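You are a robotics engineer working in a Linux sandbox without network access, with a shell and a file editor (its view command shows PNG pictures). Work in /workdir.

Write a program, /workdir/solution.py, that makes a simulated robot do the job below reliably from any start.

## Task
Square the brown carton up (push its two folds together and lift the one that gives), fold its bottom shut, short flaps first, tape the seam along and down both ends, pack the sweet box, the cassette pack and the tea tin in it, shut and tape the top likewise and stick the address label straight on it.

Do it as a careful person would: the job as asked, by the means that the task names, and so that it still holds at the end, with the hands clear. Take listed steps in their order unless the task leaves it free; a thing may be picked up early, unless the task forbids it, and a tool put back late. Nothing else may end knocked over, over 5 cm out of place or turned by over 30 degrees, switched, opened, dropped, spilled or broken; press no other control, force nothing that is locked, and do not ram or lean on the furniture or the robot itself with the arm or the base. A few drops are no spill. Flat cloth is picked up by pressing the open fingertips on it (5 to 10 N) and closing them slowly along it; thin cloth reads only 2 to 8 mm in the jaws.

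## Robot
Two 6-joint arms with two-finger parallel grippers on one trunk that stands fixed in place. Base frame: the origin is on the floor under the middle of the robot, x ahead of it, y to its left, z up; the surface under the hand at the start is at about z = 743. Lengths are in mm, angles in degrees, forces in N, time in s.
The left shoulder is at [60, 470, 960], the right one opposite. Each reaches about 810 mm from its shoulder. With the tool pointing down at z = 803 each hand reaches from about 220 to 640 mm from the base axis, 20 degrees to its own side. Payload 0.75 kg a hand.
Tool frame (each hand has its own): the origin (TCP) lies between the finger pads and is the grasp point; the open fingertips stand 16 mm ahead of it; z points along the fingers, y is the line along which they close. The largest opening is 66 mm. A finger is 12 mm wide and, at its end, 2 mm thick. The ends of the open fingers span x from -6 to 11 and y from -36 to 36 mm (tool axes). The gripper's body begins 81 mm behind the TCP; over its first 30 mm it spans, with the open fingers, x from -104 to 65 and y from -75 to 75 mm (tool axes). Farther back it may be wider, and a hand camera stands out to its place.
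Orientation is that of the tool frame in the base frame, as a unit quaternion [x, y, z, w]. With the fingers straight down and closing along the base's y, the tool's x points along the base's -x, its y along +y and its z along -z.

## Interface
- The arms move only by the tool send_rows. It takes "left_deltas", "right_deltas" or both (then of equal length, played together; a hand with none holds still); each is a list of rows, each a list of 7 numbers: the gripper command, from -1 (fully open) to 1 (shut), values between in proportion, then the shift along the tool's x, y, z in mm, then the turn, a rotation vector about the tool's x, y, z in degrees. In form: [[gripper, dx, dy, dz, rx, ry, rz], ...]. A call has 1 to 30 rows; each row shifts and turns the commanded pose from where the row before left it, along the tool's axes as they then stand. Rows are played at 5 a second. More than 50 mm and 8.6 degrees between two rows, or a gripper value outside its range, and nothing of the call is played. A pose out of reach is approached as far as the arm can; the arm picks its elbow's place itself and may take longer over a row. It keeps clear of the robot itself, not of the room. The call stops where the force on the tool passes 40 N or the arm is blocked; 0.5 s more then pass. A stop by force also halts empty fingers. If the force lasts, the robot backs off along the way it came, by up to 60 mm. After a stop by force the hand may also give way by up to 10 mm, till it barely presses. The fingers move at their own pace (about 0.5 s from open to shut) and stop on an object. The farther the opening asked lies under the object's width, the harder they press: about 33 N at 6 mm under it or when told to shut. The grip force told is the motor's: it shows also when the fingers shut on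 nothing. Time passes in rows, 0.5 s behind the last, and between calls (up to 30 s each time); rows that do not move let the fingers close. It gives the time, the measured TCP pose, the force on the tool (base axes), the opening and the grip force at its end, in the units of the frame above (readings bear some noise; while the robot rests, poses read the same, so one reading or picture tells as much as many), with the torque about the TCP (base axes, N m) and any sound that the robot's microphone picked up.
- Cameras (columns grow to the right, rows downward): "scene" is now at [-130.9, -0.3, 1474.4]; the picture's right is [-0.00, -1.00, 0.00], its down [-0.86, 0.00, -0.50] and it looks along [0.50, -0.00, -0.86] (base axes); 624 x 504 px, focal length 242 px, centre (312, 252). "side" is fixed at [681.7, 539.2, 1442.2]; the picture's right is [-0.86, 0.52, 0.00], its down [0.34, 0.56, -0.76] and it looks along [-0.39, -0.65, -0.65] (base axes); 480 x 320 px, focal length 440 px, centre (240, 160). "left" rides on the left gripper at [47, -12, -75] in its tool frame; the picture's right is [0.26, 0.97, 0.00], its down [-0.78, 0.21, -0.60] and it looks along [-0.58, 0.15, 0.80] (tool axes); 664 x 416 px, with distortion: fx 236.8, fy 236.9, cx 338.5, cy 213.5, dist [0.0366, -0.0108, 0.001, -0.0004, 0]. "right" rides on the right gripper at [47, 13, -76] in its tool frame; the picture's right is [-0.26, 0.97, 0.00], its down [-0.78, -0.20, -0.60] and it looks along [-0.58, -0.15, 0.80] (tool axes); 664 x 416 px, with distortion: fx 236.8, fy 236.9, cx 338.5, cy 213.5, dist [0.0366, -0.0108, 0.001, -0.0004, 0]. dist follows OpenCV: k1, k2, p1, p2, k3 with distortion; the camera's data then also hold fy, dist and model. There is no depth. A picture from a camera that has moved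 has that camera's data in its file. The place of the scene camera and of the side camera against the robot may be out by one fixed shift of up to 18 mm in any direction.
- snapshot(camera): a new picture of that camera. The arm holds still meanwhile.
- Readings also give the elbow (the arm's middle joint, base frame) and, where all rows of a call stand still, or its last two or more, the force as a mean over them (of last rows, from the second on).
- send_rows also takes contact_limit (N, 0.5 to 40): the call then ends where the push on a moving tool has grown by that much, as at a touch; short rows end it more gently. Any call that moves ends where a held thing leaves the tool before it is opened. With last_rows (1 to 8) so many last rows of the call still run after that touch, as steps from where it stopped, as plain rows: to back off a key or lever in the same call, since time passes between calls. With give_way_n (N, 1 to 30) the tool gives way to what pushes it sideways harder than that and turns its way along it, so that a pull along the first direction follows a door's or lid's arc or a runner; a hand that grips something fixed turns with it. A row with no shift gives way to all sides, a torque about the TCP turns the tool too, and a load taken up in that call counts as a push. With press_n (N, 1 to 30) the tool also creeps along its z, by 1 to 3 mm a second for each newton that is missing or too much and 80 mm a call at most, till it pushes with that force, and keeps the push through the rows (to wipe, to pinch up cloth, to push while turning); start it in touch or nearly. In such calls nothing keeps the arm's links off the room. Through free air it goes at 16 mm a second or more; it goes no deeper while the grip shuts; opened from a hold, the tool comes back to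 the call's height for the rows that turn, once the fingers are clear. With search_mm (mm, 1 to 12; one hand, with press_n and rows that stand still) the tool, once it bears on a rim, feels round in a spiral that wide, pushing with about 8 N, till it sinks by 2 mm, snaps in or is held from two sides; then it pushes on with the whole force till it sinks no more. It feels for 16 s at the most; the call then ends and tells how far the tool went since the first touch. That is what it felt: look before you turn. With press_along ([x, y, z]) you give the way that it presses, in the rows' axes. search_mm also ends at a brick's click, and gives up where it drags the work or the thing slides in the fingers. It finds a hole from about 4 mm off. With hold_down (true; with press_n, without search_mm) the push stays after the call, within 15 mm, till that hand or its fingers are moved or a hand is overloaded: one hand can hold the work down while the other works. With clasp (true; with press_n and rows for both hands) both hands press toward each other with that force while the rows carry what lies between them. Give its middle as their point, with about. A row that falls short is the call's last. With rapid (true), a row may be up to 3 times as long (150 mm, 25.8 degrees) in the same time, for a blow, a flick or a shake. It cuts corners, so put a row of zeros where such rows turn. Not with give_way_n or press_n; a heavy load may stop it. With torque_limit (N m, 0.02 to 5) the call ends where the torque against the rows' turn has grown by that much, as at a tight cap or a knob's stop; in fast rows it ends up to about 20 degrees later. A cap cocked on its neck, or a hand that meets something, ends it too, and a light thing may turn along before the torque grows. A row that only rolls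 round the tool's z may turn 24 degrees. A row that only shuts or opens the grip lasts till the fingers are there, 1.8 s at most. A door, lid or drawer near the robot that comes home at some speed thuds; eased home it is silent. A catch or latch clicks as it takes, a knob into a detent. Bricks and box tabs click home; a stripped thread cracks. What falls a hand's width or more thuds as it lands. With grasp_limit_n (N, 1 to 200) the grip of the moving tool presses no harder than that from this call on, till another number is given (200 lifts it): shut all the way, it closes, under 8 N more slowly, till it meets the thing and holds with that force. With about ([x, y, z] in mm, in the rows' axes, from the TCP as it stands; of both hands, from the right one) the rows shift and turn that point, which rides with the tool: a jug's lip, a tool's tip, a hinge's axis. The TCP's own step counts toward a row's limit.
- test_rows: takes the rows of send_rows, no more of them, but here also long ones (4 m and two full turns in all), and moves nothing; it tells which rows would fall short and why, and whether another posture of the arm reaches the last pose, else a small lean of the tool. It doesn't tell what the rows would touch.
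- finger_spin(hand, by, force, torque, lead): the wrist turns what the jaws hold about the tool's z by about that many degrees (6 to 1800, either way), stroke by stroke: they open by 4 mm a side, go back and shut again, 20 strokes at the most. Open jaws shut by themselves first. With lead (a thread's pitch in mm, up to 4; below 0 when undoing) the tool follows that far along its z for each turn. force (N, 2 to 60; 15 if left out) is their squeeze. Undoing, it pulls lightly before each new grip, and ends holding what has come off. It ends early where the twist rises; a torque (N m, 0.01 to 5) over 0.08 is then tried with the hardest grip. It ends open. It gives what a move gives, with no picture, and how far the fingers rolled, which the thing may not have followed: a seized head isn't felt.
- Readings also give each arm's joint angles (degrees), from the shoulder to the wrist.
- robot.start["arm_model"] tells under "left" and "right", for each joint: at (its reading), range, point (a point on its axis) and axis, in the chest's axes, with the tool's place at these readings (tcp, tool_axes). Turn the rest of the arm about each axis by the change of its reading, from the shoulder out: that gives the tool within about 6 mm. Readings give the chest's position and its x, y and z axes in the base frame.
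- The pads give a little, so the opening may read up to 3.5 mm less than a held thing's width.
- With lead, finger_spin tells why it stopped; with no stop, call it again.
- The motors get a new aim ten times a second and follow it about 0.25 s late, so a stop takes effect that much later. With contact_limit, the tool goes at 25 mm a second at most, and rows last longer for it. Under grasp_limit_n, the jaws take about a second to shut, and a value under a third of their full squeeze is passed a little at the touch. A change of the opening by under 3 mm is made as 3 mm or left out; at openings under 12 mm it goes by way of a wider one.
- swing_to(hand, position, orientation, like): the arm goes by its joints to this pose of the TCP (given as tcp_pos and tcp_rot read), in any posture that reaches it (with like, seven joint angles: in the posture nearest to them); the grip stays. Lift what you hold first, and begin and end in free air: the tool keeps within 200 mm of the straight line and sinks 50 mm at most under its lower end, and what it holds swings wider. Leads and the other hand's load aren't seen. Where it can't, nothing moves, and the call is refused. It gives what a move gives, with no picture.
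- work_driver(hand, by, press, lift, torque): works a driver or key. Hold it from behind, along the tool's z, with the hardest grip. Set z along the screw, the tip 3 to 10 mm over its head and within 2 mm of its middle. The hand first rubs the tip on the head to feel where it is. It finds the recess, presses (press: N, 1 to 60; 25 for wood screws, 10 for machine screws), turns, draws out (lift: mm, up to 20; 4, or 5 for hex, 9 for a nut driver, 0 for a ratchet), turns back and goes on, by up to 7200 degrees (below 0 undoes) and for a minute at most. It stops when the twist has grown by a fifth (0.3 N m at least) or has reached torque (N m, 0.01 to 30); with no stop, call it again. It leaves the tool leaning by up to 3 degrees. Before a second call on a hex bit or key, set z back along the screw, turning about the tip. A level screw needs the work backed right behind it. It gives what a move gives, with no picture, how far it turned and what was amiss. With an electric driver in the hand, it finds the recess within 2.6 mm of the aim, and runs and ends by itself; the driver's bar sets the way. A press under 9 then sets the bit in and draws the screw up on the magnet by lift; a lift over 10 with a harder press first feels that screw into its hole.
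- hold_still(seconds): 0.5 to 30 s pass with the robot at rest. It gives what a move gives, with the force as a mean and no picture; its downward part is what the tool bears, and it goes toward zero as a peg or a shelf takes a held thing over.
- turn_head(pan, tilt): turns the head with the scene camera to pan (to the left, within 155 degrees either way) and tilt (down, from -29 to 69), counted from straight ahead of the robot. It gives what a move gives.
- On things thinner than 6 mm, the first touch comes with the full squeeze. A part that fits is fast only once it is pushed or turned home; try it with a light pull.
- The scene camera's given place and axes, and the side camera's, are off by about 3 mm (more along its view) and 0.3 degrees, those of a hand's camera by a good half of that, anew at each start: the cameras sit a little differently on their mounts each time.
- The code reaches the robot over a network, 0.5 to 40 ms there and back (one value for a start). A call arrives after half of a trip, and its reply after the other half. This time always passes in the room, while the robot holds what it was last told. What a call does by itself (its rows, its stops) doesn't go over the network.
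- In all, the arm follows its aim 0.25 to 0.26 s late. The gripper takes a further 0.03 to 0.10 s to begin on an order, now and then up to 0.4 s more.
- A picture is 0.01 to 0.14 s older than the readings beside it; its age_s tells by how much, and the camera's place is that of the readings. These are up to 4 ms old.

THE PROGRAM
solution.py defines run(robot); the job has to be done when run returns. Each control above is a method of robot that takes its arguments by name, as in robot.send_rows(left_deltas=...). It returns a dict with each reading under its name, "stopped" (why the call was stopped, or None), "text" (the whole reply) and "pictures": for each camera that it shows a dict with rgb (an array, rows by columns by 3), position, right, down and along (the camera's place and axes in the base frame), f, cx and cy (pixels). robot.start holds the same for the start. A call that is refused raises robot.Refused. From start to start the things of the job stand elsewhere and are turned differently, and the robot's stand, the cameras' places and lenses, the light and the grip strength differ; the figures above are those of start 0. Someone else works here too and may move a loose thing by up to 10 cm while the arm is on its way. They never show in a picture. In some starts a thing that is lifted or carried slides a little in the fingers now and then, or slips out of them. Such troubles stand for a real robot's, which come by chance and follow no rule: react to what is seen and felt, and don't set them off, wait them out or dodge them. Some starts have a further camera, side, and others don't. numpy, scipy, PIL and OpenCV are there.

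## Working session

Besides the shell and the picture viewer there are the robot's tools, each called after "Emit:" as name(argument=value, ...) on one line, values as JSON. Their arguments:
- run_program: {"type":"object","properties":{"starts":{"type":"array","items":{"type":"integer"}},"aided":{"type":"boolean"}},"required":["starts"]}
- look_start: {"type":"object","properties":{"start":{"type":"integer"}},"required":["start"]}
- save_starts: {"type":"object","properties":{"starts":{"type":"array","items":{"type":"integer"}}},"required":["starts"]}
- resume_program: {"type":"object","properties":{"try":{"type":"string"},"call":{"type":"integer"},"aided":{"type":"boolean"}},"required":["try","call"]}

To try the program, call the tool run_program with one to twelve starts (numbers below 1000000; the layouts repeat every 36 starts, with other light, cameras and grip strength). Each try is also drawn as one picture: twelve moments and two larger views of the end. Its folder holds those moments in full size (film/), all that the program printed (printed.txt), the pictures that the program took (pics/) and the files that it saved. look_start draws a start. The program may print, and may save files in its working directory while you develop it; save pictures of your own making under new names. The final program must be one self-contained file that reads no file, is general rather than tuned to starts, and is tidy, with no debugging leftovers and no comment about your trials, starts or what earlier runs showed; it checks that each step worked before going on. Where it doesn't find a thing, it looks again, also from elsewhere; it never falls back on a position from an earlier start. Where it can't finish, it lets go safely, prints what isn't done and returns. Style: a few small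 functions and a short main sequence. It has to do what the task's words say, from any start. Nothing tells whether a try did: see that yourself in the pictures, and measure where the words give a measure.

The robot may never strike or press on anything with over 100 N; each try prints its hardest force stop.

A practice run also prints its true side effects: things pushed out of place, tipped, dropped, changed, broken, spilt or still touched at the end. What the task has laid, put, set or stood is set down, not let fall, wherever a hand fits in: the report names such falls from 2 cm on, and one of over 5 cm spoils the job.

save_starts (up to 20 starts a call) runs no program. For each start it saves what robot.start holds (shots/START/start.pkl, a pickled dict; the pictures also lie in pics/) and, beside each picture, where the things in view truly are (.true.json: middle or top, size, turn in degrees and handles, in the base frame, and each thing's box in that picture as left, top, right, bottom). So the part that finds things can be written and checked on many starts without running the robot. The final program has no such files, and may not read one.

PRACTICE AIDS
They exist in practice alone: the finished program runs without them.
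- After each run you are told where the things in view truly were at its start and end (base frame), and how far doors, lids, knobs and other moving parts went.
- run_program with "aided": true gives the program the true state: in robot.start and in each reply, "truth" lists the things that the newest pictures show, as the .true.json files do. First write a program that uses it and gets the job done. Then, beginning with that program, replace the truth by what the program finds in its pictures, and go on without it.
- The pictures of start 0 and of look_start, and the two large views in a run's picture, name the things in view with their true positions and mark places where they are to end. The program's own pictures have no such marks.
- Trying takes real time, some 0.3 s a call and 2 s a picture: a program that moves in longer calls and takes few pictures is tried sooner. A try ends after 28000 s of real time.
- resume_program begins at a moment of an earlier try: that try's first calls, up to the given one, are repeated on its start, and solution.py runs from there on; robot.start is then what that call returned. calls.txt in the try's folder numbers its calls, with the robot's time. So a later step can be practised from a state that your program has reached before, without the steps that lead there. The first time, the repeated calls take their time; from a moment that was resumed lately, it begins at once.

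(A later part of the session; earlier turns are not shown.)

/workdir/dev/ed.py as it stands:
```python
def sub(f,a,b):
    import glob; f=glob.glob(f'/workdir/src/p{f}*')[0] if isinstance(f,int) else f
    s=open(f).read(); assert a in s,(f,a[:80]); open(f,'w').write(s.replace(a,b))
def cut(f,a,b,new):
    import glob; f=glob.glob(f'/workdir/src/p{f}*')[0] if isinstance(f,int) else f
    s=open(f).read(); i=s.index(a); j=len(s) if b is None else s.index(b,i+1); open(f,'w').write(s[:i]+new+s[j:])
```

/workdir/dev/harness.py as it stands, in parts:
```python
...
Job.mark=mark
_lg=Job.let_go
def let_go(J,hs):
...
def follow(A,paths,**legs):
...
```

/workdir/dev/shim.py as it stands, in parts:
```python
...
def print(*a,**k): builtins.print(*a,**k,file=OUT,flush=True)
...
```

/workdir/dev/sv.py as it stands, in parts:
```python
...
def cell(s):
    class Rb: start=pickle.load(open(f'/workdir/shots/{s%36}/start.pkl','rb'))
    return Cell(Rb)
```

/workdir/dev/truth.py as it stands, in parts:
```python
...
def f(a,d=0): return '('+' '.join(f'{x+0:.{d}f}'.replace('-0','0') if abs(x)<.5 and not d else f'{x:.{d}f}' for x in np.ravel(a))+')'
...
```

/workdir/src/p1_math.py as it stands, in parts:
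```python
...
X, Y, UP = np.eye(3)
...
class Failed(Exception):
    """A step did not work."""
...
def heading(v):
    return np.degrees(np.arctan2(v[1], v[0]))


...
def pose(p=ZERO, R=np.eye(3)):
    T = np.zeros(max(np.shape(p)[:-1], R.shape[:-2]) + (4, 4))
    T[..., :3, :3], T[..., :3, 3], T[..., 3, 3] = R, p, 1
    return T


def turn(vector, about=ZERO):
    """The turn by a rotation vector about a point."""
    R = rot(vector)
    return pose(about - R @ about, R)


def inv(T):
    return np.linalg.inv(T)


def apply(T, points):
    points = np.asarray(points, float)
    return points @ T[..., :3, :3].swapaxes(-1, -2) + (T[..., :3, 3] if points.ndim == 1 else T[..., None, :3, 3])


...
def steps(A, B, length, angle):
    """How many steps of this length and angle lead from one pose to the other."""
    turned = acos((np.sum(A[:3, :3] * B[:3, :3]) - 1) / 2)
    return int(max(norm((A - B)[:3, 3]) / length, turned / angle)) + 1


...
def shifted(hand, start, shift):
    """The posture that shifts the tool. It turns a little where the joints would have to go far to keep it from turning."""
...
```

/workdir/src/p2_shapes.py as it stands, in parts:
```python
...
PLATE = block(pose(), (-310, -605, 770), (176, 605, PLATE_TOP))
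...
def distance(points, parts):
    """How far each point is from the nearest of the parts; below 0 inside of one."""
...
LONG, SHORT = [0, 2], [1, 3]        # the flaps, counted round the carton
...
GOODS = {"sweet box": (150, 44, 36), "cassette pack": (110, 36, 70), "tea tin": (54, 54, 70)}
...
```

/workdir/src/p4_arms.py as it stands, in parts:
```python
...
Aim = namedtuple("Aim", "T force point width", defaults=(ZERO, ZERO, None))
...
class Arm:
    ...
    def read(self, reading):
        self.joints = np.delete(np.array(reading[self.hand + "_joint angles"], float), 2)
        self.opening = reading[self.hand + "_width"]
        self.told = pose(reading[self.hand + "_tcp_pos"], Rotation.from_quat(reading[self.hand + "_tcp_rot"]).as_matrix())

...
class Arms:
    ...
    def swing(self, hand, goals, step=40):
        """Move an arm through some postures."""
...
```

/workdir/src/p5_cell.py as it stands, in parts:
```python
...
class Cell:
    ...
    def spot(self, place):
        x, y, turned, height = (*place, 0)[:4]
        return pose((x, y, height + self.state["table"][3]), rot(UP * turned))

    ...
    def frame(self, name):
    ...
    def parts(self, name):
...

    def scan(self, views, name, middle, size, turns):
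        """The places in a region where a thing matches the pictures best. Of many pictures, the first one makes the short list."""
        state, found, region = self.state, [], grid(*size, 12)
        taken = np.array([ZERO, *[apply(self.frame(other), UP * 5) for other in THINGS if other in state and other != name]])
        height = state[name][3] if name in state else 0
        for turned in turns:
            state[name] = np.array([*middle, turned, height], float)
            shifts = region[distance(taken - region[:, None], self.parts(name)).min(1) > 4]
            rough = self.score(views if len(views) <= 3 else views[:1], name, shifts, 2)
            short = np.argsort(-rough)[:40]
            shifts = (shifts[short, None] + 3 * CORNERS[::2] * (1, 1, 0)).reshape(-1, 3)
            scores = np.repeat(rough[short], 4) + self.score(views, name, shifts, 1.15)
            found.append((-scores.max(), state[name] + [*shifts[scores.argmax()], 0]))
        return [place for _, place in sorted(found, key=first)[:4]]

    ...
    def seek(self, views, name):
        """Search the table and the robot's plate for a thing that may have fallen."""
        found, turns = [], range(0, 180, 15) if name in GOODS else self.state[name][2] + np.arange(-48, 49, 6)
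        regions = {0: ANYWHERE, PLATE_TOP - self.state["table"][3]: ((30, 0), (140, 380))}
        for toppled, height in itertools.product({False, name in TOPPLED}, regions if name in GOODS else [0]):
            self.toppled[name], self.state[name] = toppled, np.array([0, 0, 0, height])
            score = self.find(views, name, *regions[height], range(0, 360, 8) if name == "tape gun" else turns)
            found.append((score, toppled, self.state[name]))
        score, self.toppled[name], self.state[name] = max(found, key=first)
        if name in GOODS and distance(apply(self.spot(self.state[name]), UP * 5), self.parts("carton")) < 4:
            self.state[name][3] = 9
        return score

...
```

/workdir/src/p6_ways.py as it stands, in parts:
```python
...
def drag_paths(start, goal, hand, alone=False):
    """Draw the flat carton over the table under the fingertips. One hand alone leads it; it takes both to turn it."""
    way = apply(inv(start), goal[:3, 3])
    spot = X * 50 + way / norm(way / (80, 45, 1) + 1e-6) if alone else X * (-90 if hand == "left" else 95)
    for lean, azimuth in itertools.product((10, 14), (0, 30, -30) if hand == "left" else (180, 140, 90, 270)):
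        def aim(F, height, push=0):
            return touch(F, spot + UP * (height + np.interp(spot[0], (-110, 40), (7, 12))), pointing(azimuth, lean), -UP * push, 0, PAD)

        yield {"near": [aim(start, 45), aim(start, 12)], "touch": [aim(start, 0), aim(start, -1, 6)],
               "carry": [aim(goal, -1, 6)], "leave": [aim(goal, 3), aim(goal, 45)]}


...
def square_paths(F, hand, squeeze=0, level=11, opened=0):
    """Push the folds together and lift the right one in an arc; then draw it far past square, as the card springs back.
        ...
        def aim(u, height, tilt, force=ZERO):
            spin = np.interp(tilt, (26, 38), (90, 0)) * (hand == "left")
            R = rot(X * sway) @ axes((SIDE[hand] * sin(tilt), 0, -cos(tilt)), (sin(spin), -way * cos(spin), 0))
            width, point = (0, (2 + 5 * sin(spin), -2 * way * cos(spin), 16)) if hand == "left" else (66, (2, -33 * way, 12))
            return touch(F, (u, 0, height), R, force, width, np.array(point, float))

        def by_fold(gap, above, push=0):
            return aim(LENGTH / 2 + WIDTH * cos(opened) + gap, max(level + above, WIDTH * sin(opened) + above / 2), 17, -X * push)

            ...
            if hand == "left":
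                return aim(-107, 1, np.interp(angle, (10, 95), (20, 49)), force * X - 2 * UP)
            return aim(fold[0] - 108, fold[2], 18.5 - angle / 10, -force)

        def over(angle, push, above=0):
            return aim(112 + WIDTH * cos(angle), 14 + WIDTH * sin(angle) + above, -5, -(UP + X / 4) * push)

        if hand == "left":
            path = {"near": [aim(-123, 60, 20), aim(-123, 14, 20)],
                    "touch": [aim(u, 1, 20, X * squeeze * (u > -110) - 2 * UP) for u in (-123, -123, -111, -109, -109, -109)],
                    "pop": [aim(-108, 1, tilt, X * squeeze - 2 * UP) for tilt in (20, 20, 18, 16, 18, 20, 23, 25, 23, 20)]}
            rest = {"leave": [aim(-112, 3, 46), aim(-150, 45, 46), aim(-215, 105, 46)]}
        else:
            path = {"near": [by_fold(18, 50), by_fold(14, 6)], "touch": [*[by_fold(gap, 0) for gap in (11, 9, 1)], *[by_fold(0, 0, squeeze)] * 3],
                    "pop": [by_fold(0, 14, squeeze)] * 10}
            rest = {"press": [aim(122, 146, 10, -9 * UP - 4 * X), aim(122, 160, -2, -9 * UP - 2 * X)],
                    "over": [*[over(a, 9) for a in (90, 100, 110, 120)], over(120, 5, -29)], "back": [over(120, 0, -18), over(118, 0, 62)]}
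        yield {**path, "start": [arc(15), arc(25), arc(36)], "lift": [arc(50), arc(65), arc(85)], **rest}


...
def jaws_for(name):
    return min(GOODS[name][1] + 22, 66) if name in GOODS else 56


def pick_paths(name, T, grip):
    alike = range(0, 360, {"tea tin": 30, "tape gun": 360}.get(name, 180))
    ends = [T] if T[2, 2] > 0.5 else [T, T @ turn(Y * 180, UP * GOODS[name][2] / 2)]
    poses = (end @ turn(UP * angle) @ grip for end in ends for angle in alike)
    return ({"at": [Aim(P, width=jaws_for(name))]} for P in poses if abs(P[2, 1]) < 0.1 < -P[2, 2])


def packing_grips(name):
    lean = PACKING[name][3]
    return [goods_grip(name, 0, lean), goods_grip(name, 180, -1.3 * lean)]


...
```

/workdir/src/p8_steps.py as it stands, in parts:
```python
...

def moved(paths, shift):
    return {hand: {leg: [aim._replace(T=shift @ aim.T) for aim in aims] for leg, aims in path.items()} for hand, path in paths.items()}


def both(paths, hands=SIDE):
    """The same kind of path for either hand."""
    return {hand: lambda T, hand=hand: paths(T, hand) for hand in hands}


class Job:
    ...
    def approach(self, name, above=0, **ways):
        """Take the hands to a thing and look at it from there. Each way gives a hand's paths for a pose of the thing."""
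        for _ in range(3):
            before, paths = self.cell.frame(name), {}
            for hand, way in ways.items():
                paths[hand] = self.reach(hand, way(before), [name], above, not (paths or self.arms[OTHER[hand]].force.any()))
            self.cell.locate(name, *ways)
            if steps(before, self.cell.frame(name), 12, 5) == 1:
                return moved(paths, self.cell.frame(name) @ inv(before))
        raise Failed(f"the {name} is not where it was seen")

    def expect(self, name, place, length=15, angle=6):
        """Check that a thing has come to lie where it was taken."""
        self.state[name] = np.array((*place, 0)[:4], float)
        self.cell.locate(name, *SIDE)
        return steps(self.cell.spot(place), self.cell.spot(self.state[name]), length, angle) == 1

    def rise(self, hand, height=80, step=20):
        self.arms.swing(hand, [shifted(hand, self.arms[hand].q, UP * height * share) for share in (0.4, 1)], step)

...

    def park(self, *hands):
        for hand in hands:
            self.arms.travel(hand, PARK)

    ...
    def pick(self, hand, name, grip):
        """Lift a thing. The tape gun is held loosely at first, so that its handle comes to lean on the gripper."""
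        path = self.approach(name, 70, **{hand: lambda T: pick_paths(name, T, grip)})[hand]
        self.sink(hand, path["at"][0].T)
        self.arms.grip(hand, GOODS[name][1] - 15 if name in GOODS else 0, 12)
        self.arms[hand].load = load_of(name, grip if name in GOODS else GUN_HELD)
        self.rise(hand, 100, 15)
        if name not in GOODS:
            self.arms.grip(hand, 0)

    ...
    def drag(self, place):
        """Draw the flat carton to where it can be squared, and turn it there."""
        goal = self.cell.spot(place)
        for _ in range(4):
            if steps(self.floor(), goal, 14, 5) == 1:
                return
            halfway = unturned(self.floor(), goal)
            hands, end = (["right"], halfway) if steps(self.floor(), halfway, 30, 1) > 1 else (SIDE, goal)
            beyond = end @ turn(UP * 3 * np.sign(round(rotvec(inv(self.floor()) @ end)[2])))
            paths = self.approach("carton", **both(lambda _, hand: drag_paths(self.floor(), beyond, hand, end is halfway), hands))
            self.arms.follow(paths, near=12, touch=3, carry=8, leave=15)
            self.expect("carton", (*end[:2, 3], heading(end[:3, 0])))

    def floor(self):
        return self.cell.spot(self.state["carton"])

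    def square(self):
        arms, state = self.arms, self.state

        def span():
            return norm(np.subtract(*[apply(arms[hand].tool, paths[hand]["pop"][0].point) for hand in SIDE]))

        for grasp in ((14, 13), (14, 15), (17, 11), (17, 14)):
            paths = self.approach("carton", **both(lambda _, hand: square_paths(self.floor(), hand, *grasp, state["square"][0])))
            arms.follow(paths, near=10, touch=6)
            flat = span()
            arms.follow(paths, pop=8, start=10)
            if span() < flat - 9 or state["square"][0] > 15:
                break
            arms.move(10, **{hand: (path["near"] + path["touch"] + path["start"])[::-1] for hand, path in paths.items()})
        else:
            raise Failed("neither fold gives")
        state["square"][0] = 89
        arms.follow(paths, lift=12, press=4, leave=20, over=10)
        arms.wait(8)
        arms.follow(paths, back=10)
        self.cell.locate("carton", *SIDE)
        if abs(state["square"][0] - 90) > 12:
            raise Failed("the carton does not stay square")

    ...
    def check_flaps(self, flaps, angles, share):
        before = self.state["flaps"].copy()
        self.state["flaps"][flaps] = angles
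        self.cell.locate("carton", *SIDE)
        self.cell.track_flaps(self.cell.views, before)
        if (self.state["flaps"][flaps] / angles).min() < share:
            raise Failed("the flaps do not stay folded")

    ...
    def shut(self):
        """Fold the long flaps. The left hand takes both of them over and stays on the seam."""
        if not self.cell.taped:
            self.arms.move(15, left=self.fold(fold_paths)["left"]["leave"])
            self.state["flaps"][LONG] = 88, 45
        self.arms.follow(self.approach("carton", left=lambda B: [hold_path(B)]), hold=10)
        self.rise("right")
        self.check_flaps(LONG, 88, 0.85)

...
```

```bash
cd /workdir; export OMP_NUM_THREADS=1; cat > /tmp/e.py <<'E'
exec(open('/workdir/dev/ed.py').read())
# grounding
sub(6,'''yield {"near": [aim(start, 45), aim(start, 12)], "touch": [aim(start, 0), aim(start, -1, 6)],
               "carry": [aim(goal, -1, 6)], "leave"''','''yield {"near": [aim(start, 45), aim(start, 12)], "feel": [aim(start, 0, push) for push in (0, 5, 10, 10)],
               "carry": [aim(F, -1, 7) for F in (start, goal)], "leave"''')
sub(6,'''path = {"near": [aim(-123, 60, 20), aim(-123, 14, 20)],
''','''path = {"near": [aim(-123, 60, 20), aim(-123, 14, 20)], "feel": [aim(-123, 4, 20, -UP * push) for push in (0, 5, 10, 10)],
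''')
sub(6,'''            path = {"near": [by_fold(18, 50), by_fold(14, 6)], "touch": [*[by_fold(gap, 0) for gap in (11, 9, 1)], *[by_fold(0, 0, squeeze)] * 3],
                    "pop": [by_fold(0, 14, squeeze)] * 10}
''','''            path = {"near": [by_fold(18, 50), by_fold(14, 6)],
                    "feel": [aim(274, 5, 17, -UP * push) if opened < 15 else by_fold(14, 6) for push in (0, 5, 10, 10)],
                    "touch": [*[by_fold(gap, 0) for gap in (12, 9, 1)], *[by_fold(0, 0, squeeze)] * 3], "pop": [by_fold(0, 14, squeeze)] * 10}
''')
cut(8,'def moved(','def both(','''def moved(path, shift):
    return {leg: [aim._replace(T=shift @ aim.T) for aim in aims] for leg, aims in path.items()}


''')
sub(8,'''return moved(paths, self.cell.frame(name) @ inv(before))''','''return {hand: moved(path, self.cell.frame(name) @ inv(before)) for hand, path in paths.items()}''')
sub(8,'''    def expect(self, name''','''    def ground(self, paths):
        """Feel for what lies under the fingertips. Gives the paths shifted to the height at which each hand meets it."""
        self.arms.follow(paths, near=10, feel=5)
        return {hand: moved(path, pose(UP * np.clip((self.arms[hand].tool - self.arms[hand].aim)[2, 3], -8, 4))) for hand, path in paths.items()}

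    def expect(self, name''')
sub(8,'''            self.arms.follow(paths, near=12, touch=3, carry=8, leave=15)
            self.expect("carton", (*end[:2, 3], heading(end[:3, 0])))
''','''            self.arms.follow(self.ground(paths), carry=8, leave=15)
            self.expect("carton", (*end[:2, 3], heading(end[:3, 0])))
        if steps(self.floor(), goal, 25, 8) > 1:
            raise Failed("the carton does not follow the fingers")
''')
sub(8,'''            paths = self.approach("carton", **both(lambda _, hand: square_paths(self.floor(), hand, *grasp, state["square"][0])))
            arms.follow(paths, near=10, touch=6)
''','''            paths = self.ground(self.approach("carton", **both(lambda _, hand: square_paths(self.floor(), hand, *grasp, state["square"][0]))))
            arms.follow(paths, touch=6)
''')
# flap check
sub(8,'''            self.state["flaps"][LONG] = 88, 45
''','''            self.check_flaps(LONG, (88, 45), 0.5)
''')
# pick along the fingers
cut(6,'def pick_paths(','def packing_grips','''def pick_paths(name, T, grip):
    """Straight down or, where something is in that way, along the fingers."""
    alike = range(0, 360, {"tea tin": 30, "tape gun": 360}.get(name, 180))
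    ends = [T] if T[2, 2] > 0.5 else [T, T @ turn(Y * 180, UP * GOODS[name][2] / 2)]
    poses = [P for P in (end @ turn(UP * angle) @ grip for end in ends for angle in alike) if abs(P[2, 1]) < 0.1 < -P[2, 2]]
    ways = [(P, UP) for P in poses] + [(P, P[:3, 2] / P[2, 2]) for P in poses if name in GOODS and P[2, 2] > -0.95]
    heights = range(55, -1, -11) if name in GOODS else (1, 0)
    return ({"at": [Aim(pose(way * height) @ P, width=jaws_for(name)) for height in heights]} for P, way in ways)


''')
cut(8,'    def rise(','    def park(','''    def rise(self, hand, shift=UP * 80, step=20):
        self.arms.swing(hand, [shifted(hand, self.arms[hand].q, shift * share) for share in (0.4, 1)], step)

    def sink(self, hand, T, way=UP):
        posture = self.arms[hand].posture(T)
        self.arms.swing(hand, [shifted(hand, posture, way * height) for height in (60, 30, 0)], 12)

''')
sub(8,'''        path = self.approach(name, 70, **{hand: lambda T: pick_paths(name, T, grip)})[hand]
        self.sink(hand, path["at"][0].T)
''','''        top, *_, bottom = self.approach(name, 15 if name in GOODS else 70, **{hand: lambda T: pick_paths(name, T, grip)})[hand]["at"]
        way = (top.T - bottom.T)[:3, 3] / (top.T - bottom.T)[2, 3]
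        self.sink(hand, bottom.T, way)
''')
sub(8,'self.rise(hand, 100, 15)','self.rise(hand, way * 100, 15)')
# seek only where a thing can rest
sub(5,'''    def scan(self, views, name, middle, size, turns):
''','''    def scan(self, views, name, middle, size, turns, ground=()):
''')
sub(5,'''        for turned in turns:
            state[name] = np.array''','''        if ground:
            region = region[distance(apply(self.spot((*middle, 0, height)), region), ground) < 8]
        for turned in turns:
            state[name] = np.array''')
sub(5,'''range(0, 360, 8) if name == "tape gun" else turns)''','''range(0, 360, 8) if name == "tape gun" else turns, [PLATE, *self.parts("table")])''')
sub('/workdir/dev/harness.py','''_lg=Job.let_go''','''_gr=Job.ground
def ground(J,P):
    Q=_gr(J,P); print('g'+f([(Q[h]['feel'][0].T-P[h]['feel'][0].T)[2,3] for h in P]),end=' '); return Q
Job.ground=ground
_lg=Job.let_go''')
E
python3 /tmp/e.py; cat /tmp/o1 /tmp/o2; cat dall dev/dry2.py
```

```text
0 met 0.73 dz -1.4 rms (2.7) 80
2 met 0.68 dz 0.1 rms (2.9) tape(-5 -4 0) 83
4 met 0.62 dz 2.4 rms (2.8) 75
6 met 0.66 dz -1.9 rms (6.0) cass(2 -5 -1) tape(-5 -4 -1) feed(0 -6 -0) cart(-5 -3 -1) leaf(-3 -9 -1) 90
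8 met 0.72 dz 0.4 rms (2.0) 88
10 met 0.44 dz -1.5 rms (31.3) cart(-54 45 -86) 149
1 met 0.65 dz 1.2 rms (2.3) 85
3 met 0.71 dz 1.4 rms (1.6) 81
5 met 0.71 dz -0.7 rms (1.6) 80
7 met 0.64 dz -0.1 rms (1.6) 89
9 met 0.64 dz 1.1 rms (2.0) 80
11 met 0.64 dz 1.3 rms (3.8) leaf(6 2 0) 101
13 met 0.67 dz 0.3 rms (2.5) 95
#!/bin/bash
export OMP_NUM_THREADS=1; cd /workdir; (timeout 560 python3 dev/dry2.py $(seq 0 9) $(seq 11 17) > /tmp/a.txt 2>&1 &  timeout 560 python3 dev/dry2.py $(seq 18 35) > /tmp/b.txt 2>&1; wait); cat /tmp/a.txt /tmp/b.txt | tr -d "'" | cut -c1-190
# dry2.py layouts... : the whole job on a perfect fake robot
exec(open('/workdir/dev/sv.py').read())
import traceback,os
class Fake:
    Refused=KeyError
    def __init__(s,n): s.start=pickle.load(open(f'/workdir/shots/{n}/start.pkl','rb')); s.t=0; s.n=0; s.p=0
    def __getattr__(s,k):
        def g(**kw):
            r=dict(text='heard rip rip rip',stopped=None); s.n+=1; s.t+=.5+.2*max(len(kw.get(h+'_deltas',[])) for h in SIDE)
            for h in SIDE:
                for row in kw.get(h+'_deltas',[]): assert norm(row[1:4])<=50 and norm(row[4:])<=8.6,row
                a=J.arms[h]; P=forward(h,a.meant); r.update({h+'_joint angles':np.insert(a.meant,2,0),h+'_width':a.width+12*bool(a.load.name),h+'_tcp_pos':P[:3,3],h+'_tcp_rot':Rotation.from_matrix(P[:3,:3]).as_quat()})
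            return r
        return g
def survey(C):
    for h in SIDE: C.arms.travel(h,PARK,66)
    S=pickle.load(open(f'/workdir/dev/st/L{s}.pkl','rb')); S.pop('size',0); C.state.update(S); C.wood=BROWN
def feel(J,h):
    a=J.arms[h]; R.p+=2
    if a.load.name=='tape gun': a.load=load_of('tape gun',GUN_HELD)
    return a.load.grip
def locate(C,n,*h,**k): R.p+=1+len(h)
Cell.track_flaps=lambda *a:0; Cell.tape_gaps=lambda C:np.zeros(0); Cell.score=lambda *a:[0]; Cell.track=lambda *a:1; Cell.survey=survey; Cell.locate=locate; Job.feel=feel; Job.mark=lambda *a:0; Job.check=lambda *a:0
_P=Plan
def Plan(C):
    p=f'/tmp/plan{s}.pkl'
    if os.environ.get('FRESH') or not os.path.exists(p): P=_P(C); P.cell=None; pickle.dump(P.__dict__,open(p,'wb'))
    P=_P.__new__(_P); P.__dict__=pickle.load(open(p,'rb')); P.cell=C; notes.append(f(max(P.log,key=lambda l:min(l[::2]))[::2])+'F'*int(norm(P.feeder-P.home['feeder'])>9)); return P
_r=Job.reach
def reach(J,h,paths,but,*above):
    paths=list(paths); k=J.arms.choose(h,paths,J.cell.obstacles('table',*but),J.arms[h].load)[0]
    if k<0: notes.append(f'{step.__name__}/{h[0]}:{k:.0f}')
    return _r(J,h,paths,but,*above)
Job.reach=reach
_lp=_P.label_place
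def lp(P):
    p=_lp(P); d=p-P.cell.state['carton'][:3]
    if norm(d)>1: notes.append('lab'+f(d))
    return p
_P.label_place=lp
if os.environ.get('X'): exec(open(os.environ['X']).read())
for s in map(int,sys.argv[1:]):
    R=Fake(s); J=Job(R); t0=time.time(); notes=[]
    try:
        for i,(what,step,*a) in enumerate(sequence(J)): step(*a)
        print(s,'ok',*notes,round(time.time()-t0),flush=True)
    except Failed as e: print(s,'FAIL',i,step.__name__,e,*notes,[fr.name+str(fr.lineno) for fr in traceback.extract_tb(e.__traceback__) if 'p8' in fr.filename],flush=True)
```

```bash
cd /workdir; export OMP_NUM_THREADS=1; timeout 200 python3 dev/dry2.py 12 9 && ./mk TRUTH=0 MAXF=6 DOG=4500
```

```text
12 ok (8 6 7) shelve/r:-1 lab(0 -50 0) 16
9 ok (11 3 2)F 13
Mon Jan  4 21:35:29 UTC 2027
```

Emit:
run_program(starts=[9,21,20,25,26,28,30,32,34,35,40,48], aided=true)

```text
start 9: the program ran to its end; ended at 1162 s after 378 calls; force stops 0; side effects: carton back bottom is still touched; carton front bottom is still touched; pc tea is still touched; pc sweet is still touched; pc tapes is still touched; picture: runs/108_start9/film.png
truly, at the start (base frame, mm): brown carton middle [302.0, -318.0, 749.0], turned -73.0 degrees; sweet box middle [380.0, -128.0, 765.0], turned -10.0 degrees; brown carton inside top [257.0, -332.0, 825.0], turned -73.0 degrees; cassette pack middle [360.0, 113.0, 782.0], turned 176.0 degrees; tea tin middle [334.0, -1.0, 782.0], turned 135.0 degrees; address label middle [485.0, -13.0, 822.0], turned -96.0 degrees; brown carton left wall middle [292.0, -285.0, 755.0], turned to 2.0 degrees (shut 90.0, open 0.0); brown carton front top flap middle [390.0, -292.0, 749.0], turned to 0.0 degrees (shut 90.0, open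 0.0); brown carton left top flap middle [376.0, -260.0, 755.0], turned to 0.0 degrees (shut 90.0, open 0.0); brown carton back wall middle [345.0, -462.0, 758.0], turned to 178.0 degrees (shut 90.0, open 0.0); brown carton back top flap middle [432.0, -436.0, 758.0], turned to 0.0 degrees (shut 90.0, open 0.0); label feeder middle [523.0, -17.0, 784.0], turned -96.0 degrees; brown carton left bottom flap middle [208.0, -310.0, 755.0], turned to 0.0 degrees (shut 90.0, open 0.0); brown carton front bottom flap middle [215.0, -344.0, 749.0], turned to 0.0 degrees (shut 90.0, open 0.0); brown carton back bottom flap middle [257.0, -488.0, 758.0], turned to 0.0 degrees (shut 90.0, open 0.0); brown carton leaflet middle [631.0, -397.0, 880.0], turned -105.0 degrees
truly, at the end (base frame, mm): brown carton middle [337.0, -161.0, 876.0], turned -43.0 degrees; sweet box middle [57.0, 78.0, 851.0], turned 0.0 degrees; brown carton inside top [389.0, -105.0, 923.0], turned -43.0 degrees; cassette pack middle [53.0, -85.0, 868.0], turned 151.0 degrees; tea tin middle [-57.0, -5.0, 868.0], turned 135.0 degrees; address label middle [522.0, -19.0, 822.0], turned -92.0 degrees; brown carton left bottom flap middle [335.0, -54.0, 919.0], turned to 99.6 degrees (shut 90.0, open 0.0); brown carton back bottom flap middle [415.0, -76.0, 928.0], turned to 90.9 degrees (shut 90.0, open 0.0); brown carton front bottom flap middle [363.0, -133.0, 928.0], turned to 91.0 degrees (shut 90.0, open 0.0); brown carton left wall middle [307.0, -28.0, 876.0], turned to 90.0 degrees (shut 90.0, open 0.0); brown carton back wall middle [441.0, -48.0, 876.0], turned to 90.0 degrees (shut 90.0, open 0.0); red tape gun middle [206.0, -633.0, 774.0], turned 65.0 degrees; brown carton right bottom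 flap middle [443.0, -155.0, 918.0], turned to 100.1 degrees (shut 90.0, open 0.0); brown carton left top flap middle [308.0, -29.0, 788.0], turned to 1.2 degrees (shut 90.0, open 0.0); brown carton back top flap middle [441.0, -48.0, 785.0], turned to 0.1 degrees (shut 90.0, open 0.0); brown carton right wall middle [471.0, -180.0, 876.0], turned to 90.0 degrees (shut 90.0, open 0.0)
truly, parts that move: brown carton left wall turns from 90 (shut) to 0 (open) degrees: 2 at the start, 2 to 135 on the way, 90 at the end; brown carton front top flap turns from 90 (shut) to 0 (open) degrees: 0 at the start, -0.5 to 4.1 on the way, 2.4 at the end; brown carton left top flap turns from 90 (shut) to 0 (open) degrees: 0 at the start, 0 to 3.6 on the way, 1.2 at the end; brown carton back wall turns from 90 (shut) to 0 (open) degrees: 178 at the start, 45 to 178 on the way, 90 at the end; brown carton back top flap turns from 90 (shut) to 0 (open) degrees: 0 at the start, -0.6 to 2.5 on the way, 0.1 at the end; brown carton left bottom flap turns from 90 (shut) to 0 (open) degrees: 0 at the start, 0 to 155.9 on the way, 99.6 at the end; brown carton front bottom flap turns from 90 (shut) to 0 (open) degrees: 0 at the start, 0 to 91.1 on the way, 91 at the end; brown carton back bottom flap turns from 90 (shut) to 0 (open) degrees: 0 at the start, -0.4 to 91.1 on the way, 90.9 at the end

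start 21: the simulator could not run this start; take another

start 20: the simulator could not run this start; take another

start 25: the program ran to its end; ended at 467 s after 211 calls; force stops 4, the hardest at 48 N; side effects: pc tea is still touched; pc sweet is still touched; pc tapes is still touched; picture: runs/108_start25/film.png
truly, at the start (base frame, mm): brown carton middle [471.0, -12.0, 748.0], turned -89.0 degrees; sweet box middle [412.0, 379.0, 764.0], turned -68.0 degrees; brown carton inside top [424.0, -13.0, 825.0], turned -89.0 degrees; cassette pack middle [334.0, 143.0, 781.0], turned 17.0 degrees; tea tin middle [302.0, 329.0, 781.0], turned 2.0 degrees; address label middle [473.0, 218.0, 821.0], turned -94.0 degrees; brown carton front bottom flap middle [380.0, -14.0, 748.0], turned to 0.0 degrees (shut 90.0, open 0.0); brown carton back bottom flap middle [384.0, -164.0, 757.0], turned to 0.0 degrees (shut 90.0, open 0.0); brown carton left bottom flap middle [383.0, 21.0, 755.0], turned to 0.0 degrees (shut 90.0, open 0.0); brown carton back wall middle [475.0, -162.0, 757.0], turned to 178.0 degrees (shut 90.0, open 0.0); brown carton left wall middle [470.0, 23.0, 755.0], turned to 2.0 degrees (shut 90.0, open 0.0); brown carton front top flap middle [563.0, -10.0, 748.0], turned to 0.0 degrees (shut 90.0, open 0.0); brown carton left top flap middle [558.0, 25.0, 755.0], turned to 0.0 degrees (shut 90.0, open 0.0); brown carton back top flap middle [566.0, -160.0, 757.0], turned to 0.0 degrees (shut 90.0, open 0.0); label feeder middle [511.0, 216.0, 784.0], turned -94.0 degrees; red tape gun middle [456.0, -384.0, 775.0], turned 9.0 degrees
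truly, at the end (base frame, mm): brown carton middle [334.0, -50.0, 748.0], turned -88.0 degrees; sweet box middle [-47.0, -1.0, 851.0], turned -150.0 degrees; brown carton inside top [287.0, -52.0, 825.0], turned -88.0 degrees; cassette pack middle [52.0, -84.0, 868.0], turned -30.0 degrees; tea tin middle [62.0, 80.0, 868.0], turned 152.0 degrees; address label middle [473.0, 218.0, 821.0], turned -94.0 degrees; red tape gun middle [455.0, -382.0, 775.0], turned -6.0 degrees; brown carton back bottom flap middle [249.0, -204.0, 757.0], turned to 0.2 degrees (shut 90.0, open 0.0); brown carton right top flap middle [429.0, -232.0, 751.0], turned to -0.0 degrees (shut 90.0, open 0.0); brown carton back wall middle [340.0, -200.0, 757.0], turned to 178.0 degrees (shut 90.0, open 0.0)
truly, parts that move: brown carton front bottom flap turns from 90 (shut) to 0 (open) degrees: 0 at the start, 0 to 0 on the way, 0 at the end; brown carton back bottom flap turns from 90 (shut) to 0 (open) degrees: 0 at the start, 0 to 0.2 on the way, 0.2 at the end; brown carton left bottom flap turns from 90 (shut) to 0 (open) degrees: 0 at the start, 0 to 0 on the way, 0 at the end; brown carton back wall turns from 90 (shut) to 0 (open) degrees: 178 at the start, 178 to 178 on the way, 178 at the end; brown carton left wall turns from 90 (shut) to 0 (open) degrees: 2 at the start, 2 to 2.1 on the way, 2 at the end; brown carton front top flap turns from 90 (shut) to 0 (open) degrees: 0 at the start, 0 to 0 on the way, 0 at the end; brown carton left top flap turns from 90 (shut) to 0 (open) degrees: 0 at the start, 0 to 0 on the way, 0 at the end; brown carton back top flap turns from 90 (shut) to 0 (open) degrees: 0 at the start, 0 to 0 on the way, 0 at the end

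start 26: the program ran to its end; ended at 1456 s after 530 calls; force stops 0; side effects: none; picture: runs/108_start26/film.png
truly, at the start (base frame, mm): sweet box middle [431.0, -60.0, 757.0], turned 0.0 degrees; brown carton inside top [292.0, -268.0, 817.0], turned -101.0 degrees; cassette pack middle [391.0, 48.0, 774.0], turned 159.0 degrees; tea tin middle [530.0, 141.0, 774.0], turned 170.0 degrees; address label middle [606.0, -59.0, 814.0], turned -92.0 degrees; brown carton left wall middle [345.0, -242.0, 747.0], turned to 2.0 degrees (shut 90.0, open 0.0); brown carton left bottom flap middle [259.0, -226.0, 747.0], turned to 0.0 degrees (shut 90.0, open 0.0); brown carton front bottom flap middle [249.0, -259.0, 741.0], turned to 0.0 degrees (shut 90.0, open 0.0); brown carton left top flap middle [431.0, -259.0, 747.0], turned to 0.0 degrees (shut 90.0, open 0.0); brown carton front top flap middle [428.0, -295.0, 741.0], turned to 0.0 degrees (shut 90.0, open 0.0); brown carton back wall middle [309.0, -424.0, 750.0], turned to 178.0 degrees (shut 90.0, open 0.0); brown carton back bottom flap middle [220.0, -406.0, 750.0], turned to 0.0 degrees (shut 90.0, open 0.0); brown carton back top flap middle [399.0, -442.0, 750.0], turned to 0.0 degrees (shut 90.0, open 0.0)
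truly, at the end (base frame, mm): brown carton middle [456.0, -79.0, 794.0], turned -39.0 degrees; address label middle [424.0, -109.0, 849.0], turned -129.0 degrees; red tape gun middle [342.0, -665.0, 768.0], turned 16.0 degrees; brown carton back top flap middle [381.0, -167.0, 847.0], turned to 90.2 degrees (shut 90.0, open 0.0); brown carton back wall middle [357.0, -197.0, 794.0], turned to 89.3 degrees (shut 90.0, open 0.0); brown carton right top flap middle [464.0, -184.0, 843.0], turned to 89.9 degrees (shut 90.0, open 0.0); brown carton right wall middle [493.0, -209.0, 794.0], turned to 90.7 degrees (shut 90.0, open 0.0)
truly, parts that move: brown carton left wall turns from 90 (shut) to 0 (open) degrees: 2 at the start, 2 to 135 on the way, 90.7 at the end; brown carton left bottom flap turns from 90 (shut) to 0 (open) degrees: 0 at the start, 0 to 147.7 on the way, 89.7 at the end; brown carton front bottom flap turns from 90 (shut) to 0 (open) degrees: 0 at the start, -1.5 to 90.6 on the way, 90 at the end; brown carton left top flap turns from 90 (shut) to 0 (open) degrees: 0 at the start, 0 to 90.1 on the way, 89.9 at the end; brown carton front top flap turns from 90 (shut) to 0 (open) degrees: 0 at the start, -93.8 to 90.3 on the way, 90.3 at the end; brown carton back wall turns from 90 (shut) to 0 (open) degrees: 178 at the start, 45 to 178 on the way, 89.3 at the end; brown carton back bottom flap turns from 90 (shut) to 0 (open) degrees: 0 at the start, -1.5 to 90.7 on the way, 90 at the end; brown carton back top flap turns from 90 (shut) to 0 (open) degrees: 0 at the start, -102.8 to 90.3 on the way, 90.2 at the end

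start 28: the program ran to its end; ended at 1484 s after 533 calls; force stops 0; side effects: none; picture: runs/108_start28/film.png
truly, at the start (base frame, mm): brown carton middle [410.0, -155.0, 737.0], turned -97.0 degrees; sweet box middle [378.0, 40.0, 753.0], turned -5.0 degrees; brown carton inside top [364.0, -150.0, 814.0], turned -97.0 degrees; cassette pack middle [358.0, 217.0, 770.0], turned 132.0 degrees; tea tin middle [526.0, 212.0, 770.0], turned 23.0 degrees; address label middle [561.0, 73.0, 810.0], turned -97.0 degrees; brown carton left bottom flap middle [328.0, -110.0, 744.0], turned to 0.0 degrees (shut 90.0, open 0.0); brown carton front bottom flap middle [320.0, -145.0, 737.0], turned to 0.0 degrees (shut 90.0, open 0.0); brown carton left wall middle [415.0, -121.0, 744.0], turned to 2.0 degrees (shut 90.0, open 0.0); brown carton back bottom flap middle [302.0, -294.0, 746.0], turned to 0.0 degrees (shut 90.0, open 0.0); brown carton back wall middle [393.0, -304.0, 746.0], turned to 178.0 degrees (shut 90.0, open 0.0); brown carton left top flap middle [501.0, -131.0, 744.0], turned to 0.0 degrees (shut 90.0, open 0.0); brown carton front top flap middle [501.0, -166.0, 737.0], turned to 0.0 degrees (shut 90.0, open 0.0); brown carton back top flap middle [484.0, -315.0, 746.0], turned to 0.0 degrees (shut 90.0, open 0.0)
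truly, at the end (base frame, mm): brown carton middle [461.0, -64.0, 790.0], turned -41.0 degrees; address label middle [438.0, -95.0, 845.0], turned -130.0 degrees; red tape gun middle [381.0, -544.0, 764.0], turned 3.0 degrees; brown carton back top flap middle [383.0, -149.0, 843.0], turned to 90.2 degrees (shut 90.0, open 0.0); brown carton back wall middle [358.0, -178.0, 790.0], turned to 89.2 degrees (shut 90.0, open 0.0); brown carton right top flap middle [466.0, -169.0, 839.0], turned to 89.9 degrees (shut 90.0, open 0.0); brown carton right wall middle [494.0, -194.0, 790.0], turned to 90.8 degrees (shut 90.0, open 0.0)
truly, parts that move: brown carton left bottom flap turns from 90 (shut) to 0 (open) degrees: 0 at the start, 0 to 148.8 on the way, 89.7 at the end; brown carton front bottom flap turns from 90 (shut) to 0 (open) degrees: 0 at the start, -1 to 90.8 on the way, 90 at the end; brown carton left wall turns from 90 (shut) to 0 (open) degrees: 2 at the start, 2 to 135 on the way, 90.8 at the end; brown carton back bottom flap turns from 90 (shut) to 0 (open) degrees: 0 at the start, -1.5 to 90.8 on the way, 90 at the end; brown carton back wall turns from 90 (shut) to 0 (open) degrees: 178 at the start, 45 to 178 on the way, 89.2 at the end; brown carton left top flap turns from 90 (shut) to 0 (open) degrees: 0 at the start, 0 to 91.1 on the way, 89.9 at the end; brown carton front top flap turns from 90 (shut) to 0 (open) degrees: 0 at the start, -92.3 to 90.3 on the way, 90.3 at the end; brown carton back top flap turns from 90 (shut) to 0 (open) degrees: 0 at the start, -103.4 to 90.3 on the way, 90.2 at the end

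start 30: the program ran to its end; ended at 1446 s after 516 calls; force stops 0; side effects: none; picture: runs/108_start30/film.png
truly, at the start (base frame, mm): brown carton middle [450.0, -129.0, 736.0], turned -90.0 degrees; sweet box middle [336.0, 71.0, 753.0], turned 90.0 degrees; brown carton inside top [403.0, -128.0, 813.0], turned -90.0 degrees; cassette pack middle [433.0, 174.0, 770.0], turned 106.0 degrees; tea tin middle [453.0, 56.0, 770.0], turned -87.0 degrees; address label middle [567.0, 163.0, 810.0], turned -99.0 degrees; label feeder middle [605.0, 157.0, 772.0], turned -99.0 degrees; brown carton left bottom flap middle [363.0, -93.0, 743.0], turned to 0.0 degrees (shut 90.0, open 0.0); brown carton front bottom flap middle [359.0, -128.0, 736.0], turned to 0.0 degrees (shut 90.0, open 0.0); brown carton back bottom flap middle [358.0, -278.0, 746.0], turned to 0.0 degrees (shut 90.0, open 0.0); brown carton left wall middle [450.0, -93.0, 743.0], turned to 2.0 degrees (shut 90.0, open 0.0); brown carton back wall middle [449.0, -278.0, 746.0], turned to 178.0 degrees (shut 90.0, open 0.0); brown carton left top flap middle [538.0, -94.0, 743.0], turned to 0.0 degrees (shut 90.0, open 0.0); brown carton front top flap middle [542.0, -129.0, 736.0], turned to 0.0 degrees (shut 90.0, open 0.0); brown carton back top flap middle [541.0, -279.0, 746.0], turned to 0.0 degrees (shut 90.0, open 0.0)
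truly, at the end (base frame, mm): brown carton middle [459.0, -67.0, 790.0], turned -42.0 degrees; address label middle [433.0, -94.0, 845.0], turned -133.0 degrees; red tape gun middle [499.0, -464.0, 764.0], turned 17.0 degrees; brown carton back top flap middle [379.0, -151.0, 843.0], turned to 90.2 degrees (shut 90.0, open 0.0); brown carton back wall middle [353.0, -179.0, 790.0], turned to 89.3 degrees (shut 90.0, open 0.0); brown carton right top flap middle [461.0, -173.0, 839.0], turned to 90.0 degrees (shut 90.0, open 0.0)
truly, parts that move: brown carton left bottom flap turns from 90 (shut) to 0 (open) degrees: 0 at the start, 0 to 151.4 on the way, 89.7 at the end; brown carton front bottom flap turns from 90 (shut) to 0 (open) degrees: 0 at the start, -0.6 to 90.9 on the way, 90 at the end; brown carton back bottom flap turns from 90 (shut) to 0 (open) degrees: 0 at the start, -1.3 to 91 on the way, 90 at the end; brown carton left wall turns from 90 (shut) to 0 (open) degrees: 2 at the start, 2 to 135 on the way, 90.7 at the end; brown carton back wall turns from 90 (shut) to 0 (open) degrees: 178 at the start, 45 to 178 on the way, 89.3 at the end; brown carton left top flap turns from 90 (shut) to 0 (open) degrees: 0 at the start, 0 to 94.3 on the way, 90 at the end; brown carton front top flap turns from 90 (shut) to 0 (open) degrees: 0 at the start, -91.9 to 90.3 on the way, 90.3 at the end; brown carton back top flap turns from 90 (shut) to 0 (open) degrees: 0 at the start, -100.8 to 90.3 on the way, 90.2 at the end

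start 32: the program ran to its end; ended at 1483 s after 550 calls; force stops 0; side effects: none; picture: runs/108_start32/film.png
truly, at the start (base frame, mm): brown carton middle [457.0, -144.0, 749.0], turned -109.0 degrees; sweet box middle [356.0, 95.0, 766.0], turned -111.0 degrees; brown carton inside top [413.0, -128.0, 826.0], turned -109.0 degrees; cassette pack middle [410.0, 289.0, 783.0], turned 103.0 degrees; tea tin middle [483.0, 170.0, 783.0], turned 24.0 degrees; address label middle [602.0, 117.0, 823.0], turned -90.0 degrees; brown carton left bottom flap middle [386.0, -81.0, 756.0], turned to 0.0 degrees (shut 90.0, open 0.0); brown carton front bottom flap middle [371.0, -113.0, 749.0], turned to 0.0 degrees (shut 90.0, open 0.0); brown carton left wall middle [469.0, -110.0, 756.0], turned to 2.0 degrees (shut 90.0, open 0.0); brown carton back bottom flap middle [321.0, -255.0, 758.0], turned to 0.0 degrees (shut 90.0, open 0.0); brown carton back wall middle [407.0, -285.0, 758.0], turned to 178.0 degrees (shut 90.0, open 0.0); brown carton left top flap middle [551.0, -140.0, 756.0], turned to 0.0 degrees (shut 90.0, open 0.0); brown carton front top flap middle [543.0, -174.0, 749.0], turned to 0.0 degrees (shut 90.0, open 0.0); brown carton back top flap middle [493.0, -315.0, 758.0], turned to 0.0 degrees (shut 90.0, open 0.0); label feeder middle [640.0, 117.0, 785.0], turned -90.0 degrees; brown carton leaflet middle [714.0, -207.0, 880.0], turned -99.0 degrees
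truly, at the end (base frame, mm): brown carton middle [455.0, -51.0, 802.0], turned -40.0 degrees; address label middle [429.0, -82.0, 857.0], turned -131.0 degrees; red tape gun middle [427.0, -555.0, 777.0], turned 8.0 degrees; brown carton back wall middle [355.0, -167.0, 802.0], turned to 89.2 degrees (shut 90.0, open 0.0); brown carton back top flap middle [379.0, -138.0, 856.0], turned to 90.2 degrees (shut 90.0, open 0.0); brown carton right top flap middle [462.0, -156.0, 852.0], turned to 90.0 degrees (shut 90.0, open 0.0)
truly, parts that move: brown carton left bottom flap turns from 90 (shut) to 0 (open) degrees: 0 at the start, 0 to 153.7 on the way, 89.7 at the end; brown carton front bottom flap turns from 90 (shut) to 0 (open) degrees: 0 at the start, 0 to 90.6 on the way, 90 at the end; brown carton left wall turns from 90 (shut) to 0 (open) degrees: 2 at the start, 2 to 135 on the way, 90.8 at the end; brown carton back bottom flap turns from 90 (shut) to 0 (open) degrees: 0 at the start, -0.4 to 90.6 on the way, 90 at the end; brown carton back wall turns from 90 (shut) to 0 (open) degrees: 178 at the start, 45 to 178 on the way, 89.2 at the end; brown carton left top flap turns from 90 (shut) to 0 (open) degrees: 0 at the start, 0 to 90 on the way, 90 at the end; brown carton front top flap turns from 90 (shut) to 0 (open) degrees: 0 at the start, -92.3 to 90.3 on the way, 90.3 at the end; brown carton back top flap turns from 90 (shut) to 0 (open) degrees: 0 at the start, -104 to 90.3 on the way, 90.2 at the end

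start 34: the program ran to its end; ended at 1434 s after 527 calls; force stops 0; side effects: none; picture: runs/108_start34/film.png
truly, at the start (base frame, mm): brown carton middle [453.0, -255.0, 732.0], turned -78.0 degrees; sweet box middle [385.0, -52.0, 749.0], turned -149.0 degrees; brown carton inside top [407.0, -265.0, 809.0], turned -78.0 degrees; cassette pack middle [549.0, 152.0, 766.0], turned 73.0 degrees; tea tin middle [403.0, 196.0, 766.0], turned -142.0 degrees; address label middle [560.0, -14.0, 806.0], turned -92.0 degrees; brown carton left bottom flap middle [360.0, -239.0, 739.0], turned to 0.0 degrees (shut 90.0, open 0.0); brown carton front bottom flap middle [364.0, -274.0, 732.0], turned to 0.0 degrees (shut 90.0, open 0.0); brown carton left wall middle [446.0, -221.0, 739.0], turned to 2.0 degrees (shut 90.0, open 0.0); brown carton left top flap middle [531.0, -203.0, 739.0], turned to 0.0 degrees (shut 90.0, open 0.0); brown carton front top flap middle [542.0, -236.0, 732.0], turned to 0.0 degrees (shut 90.0, open 0.0); brown carton back bottom flap middle [395.0, -421.0, 742.0], turned to 0.0 degrees (shut 90.0, open 0.0); label feeder middle [598.0, -16.0, 768.0], turned -92.0 degrees; brown carton back wall middle [484.0, -402.0, 742.0], turned to 178.0 degrees (shut 90.0, open 0.0); brown carton back top flap middle [573.0, -383.0, 742.0], turned to 0.0 degrees (shut 90.0, open 0.0)
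truly, at the end (base frame, mm): brown carton middle [455.0, -57.0, 786.0], turned -41.0 degrees; address label middle [428.0, -84.0, 841.0], turned -131.0 degrees; red tape gun middle [483.0, -589.0, 760.0], turned 14.0 degrees; brown carton back top flap middle [378.0, -143.0, 839.0], turned to 90.2 degrees (shut 90.0, open 0.0); brown carton back wall middle [353.0, -172.0, 786.0], turned to 89.3 degrees (shut 90.0, open 0.0); brown carton right top flap middle [460.0, -162.0, 835.0], turned to 90.0 degrees (shut 90.0, open 0.0)
truly, parts that move: brown carton left bottom flap turns from 90 (shut) to 0 (open) degrees: 0 at the start, 0 to 146.5 on the way, 89.7 at the end; brown carton front bottom flap turns from 90 (shut) to 0 (open) degrees: 0 at the start, 0 to 90.4 on the way, 90 at the end; brown carton left wall turns from 90 (shut) to 0 (open) degrees: 2 at the start, 2 to 135 on the way, 90.7 at the end; brown carton left top flap turns from 90 (shut) to 0 (open) degrees: 0 at the start, 0 to 95 on the way, 90 at the end; brown carton front top flap turns from 90 (shut) to 0 (open) degrees: 0 at the start, -94.3 to 90.3 on the way, 90.3 at the end; brown carton back bottom flap turns from 90 (shut) to 0 (open) degrees: 0 at the start, 0 to 90.4 on the way, 90 at the end; brown carton back wall turns from 90 (shut) to 0 (open) degrees: 178 at the start, 45 to 178 on the way, 89.3 at the end; brown carton back top flap turns from 90 (shut) to 0 (open) degrees: 0 at the start, -99.8 to 90.3 on the way, 90.2 at the end

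start 35: the simulator could not run this start; take another

start 40: the simulator could not run this start; take another

start 48: the program ran to its end; ended at 1514 s after 549 calls; force stops 0; side effects: none; picture: runs/108_start48/film.png
truly, at the start (base frame, mm): brown carton middle [492.0, -234.0, 733.0], turned -96.0 degrees; sweet box middle [455.0, 33.0, 749.0], turned 91.0 degrees; brown carton inside top [445.0, -229.0, 809.0], turned -96.0 degrees; cassette pack middle [317.0, 76.0, 766.0], turned 38.0 degrees; tea tin middle [453.0, 212.0, 766.0], turned 169.0 degrees; address label middle [543.0, 39.0, 806.0], turned -96.0 degrees; brown carton left bottom flap middle [409.0, -189.0, 739.0], turned to 0.0 degrees (shut 90.0, open 0.0); label feeder middle [581.0, 34.0, 768.0], turned -96.0 degrees; brown carton front bottom flap middle [401.0, -224.0, 733.0], turned to 0.0 degrees (shut 90.0, open 0.0); brown carton left wall middle [496.0, -199.0, 739.0], turned to 2.0 degrees (shut 90.0, open 0.0); brown carton back bottom flap middle [385.0, -373.0, 742.0], turned to 0.0 degrees (shut 90.0, open 0.0); brown carton back wall middle [476.0, -383.0, 742.0], turned to 178.0 degrees (shut 90.0, open 0.0); brown carton left top flap middle [583.0, -208.0, 739.0], turned to 0.0 degrees (shut 90.0, open 0.0); brown carton front top flap middle [583.0, -244.0, 733.0], turned to 0.0 degrees (shut 90.0, open 0.0)
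truly, at the end (base frame, mm): brown carton middle [460.0, -55.0, 786.0], turned -40.0 degrees; address label middle [441.0, -82.0, 841.0], turned -126.0 degrees; red tape gun middle [372.0, -588.0, 760.0], turned -7.0 degrees; brown carton back top flap middle [385.0, -142.0, 839.0], turned to 90.2 degrees (shut 90.0, open 0.0); brown carton back wall middle [360.0, -171.0, 786.0], turned to 89.1 degrees (shut 90.0, open 0.0); brown carton right top flap middle [468.0, -159.0, 835.0], turned to 89.9 degrees (shut 90.0, open 0.0)
truly, parts that move: brown carton left bottom flap turns from 90 (shut) to 0 (open) degrees: 0 at the start, 0 to 144.5 on the way, 89.7 at the end; brown carton front bottom flap turns from 90 (shut) to 0 (open) degrees: 0 at the start, -1.5 to 90.5 on the way, 90 at the end; brown carton left wall turns from 90 (shut) to 0 (open) degrees: 2 at the start, 2 to 135 on the way, 90.9 at the end; brown carton back bottom flap turns from 90 (shut) to 0 (open) degrees: 0 at the start, -1.5 to 90.4 on the way, 90 at the end; brown carton back wall turns from 90 (shut) to 0 (open) degrees: 178 at the start, 45 to 178 on the way, 89.1 at the end; brown carton left top flap turns from 90 (shut) to 0 (open) degrees: 0 at the start, 0 to 91.8 on the way, 89.9 at the end; brown carton front top flap turns from 90 (shut) to 0 (open) degrees: 0 at the start, -88.1 to 90.3 on the way, 90.3 at the end; brown carton back top flap turns from 90 (shut) to 0 (open) degrees: 0 at the start, -100.8 to 90.3 on the way, 90.2 at the end
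```

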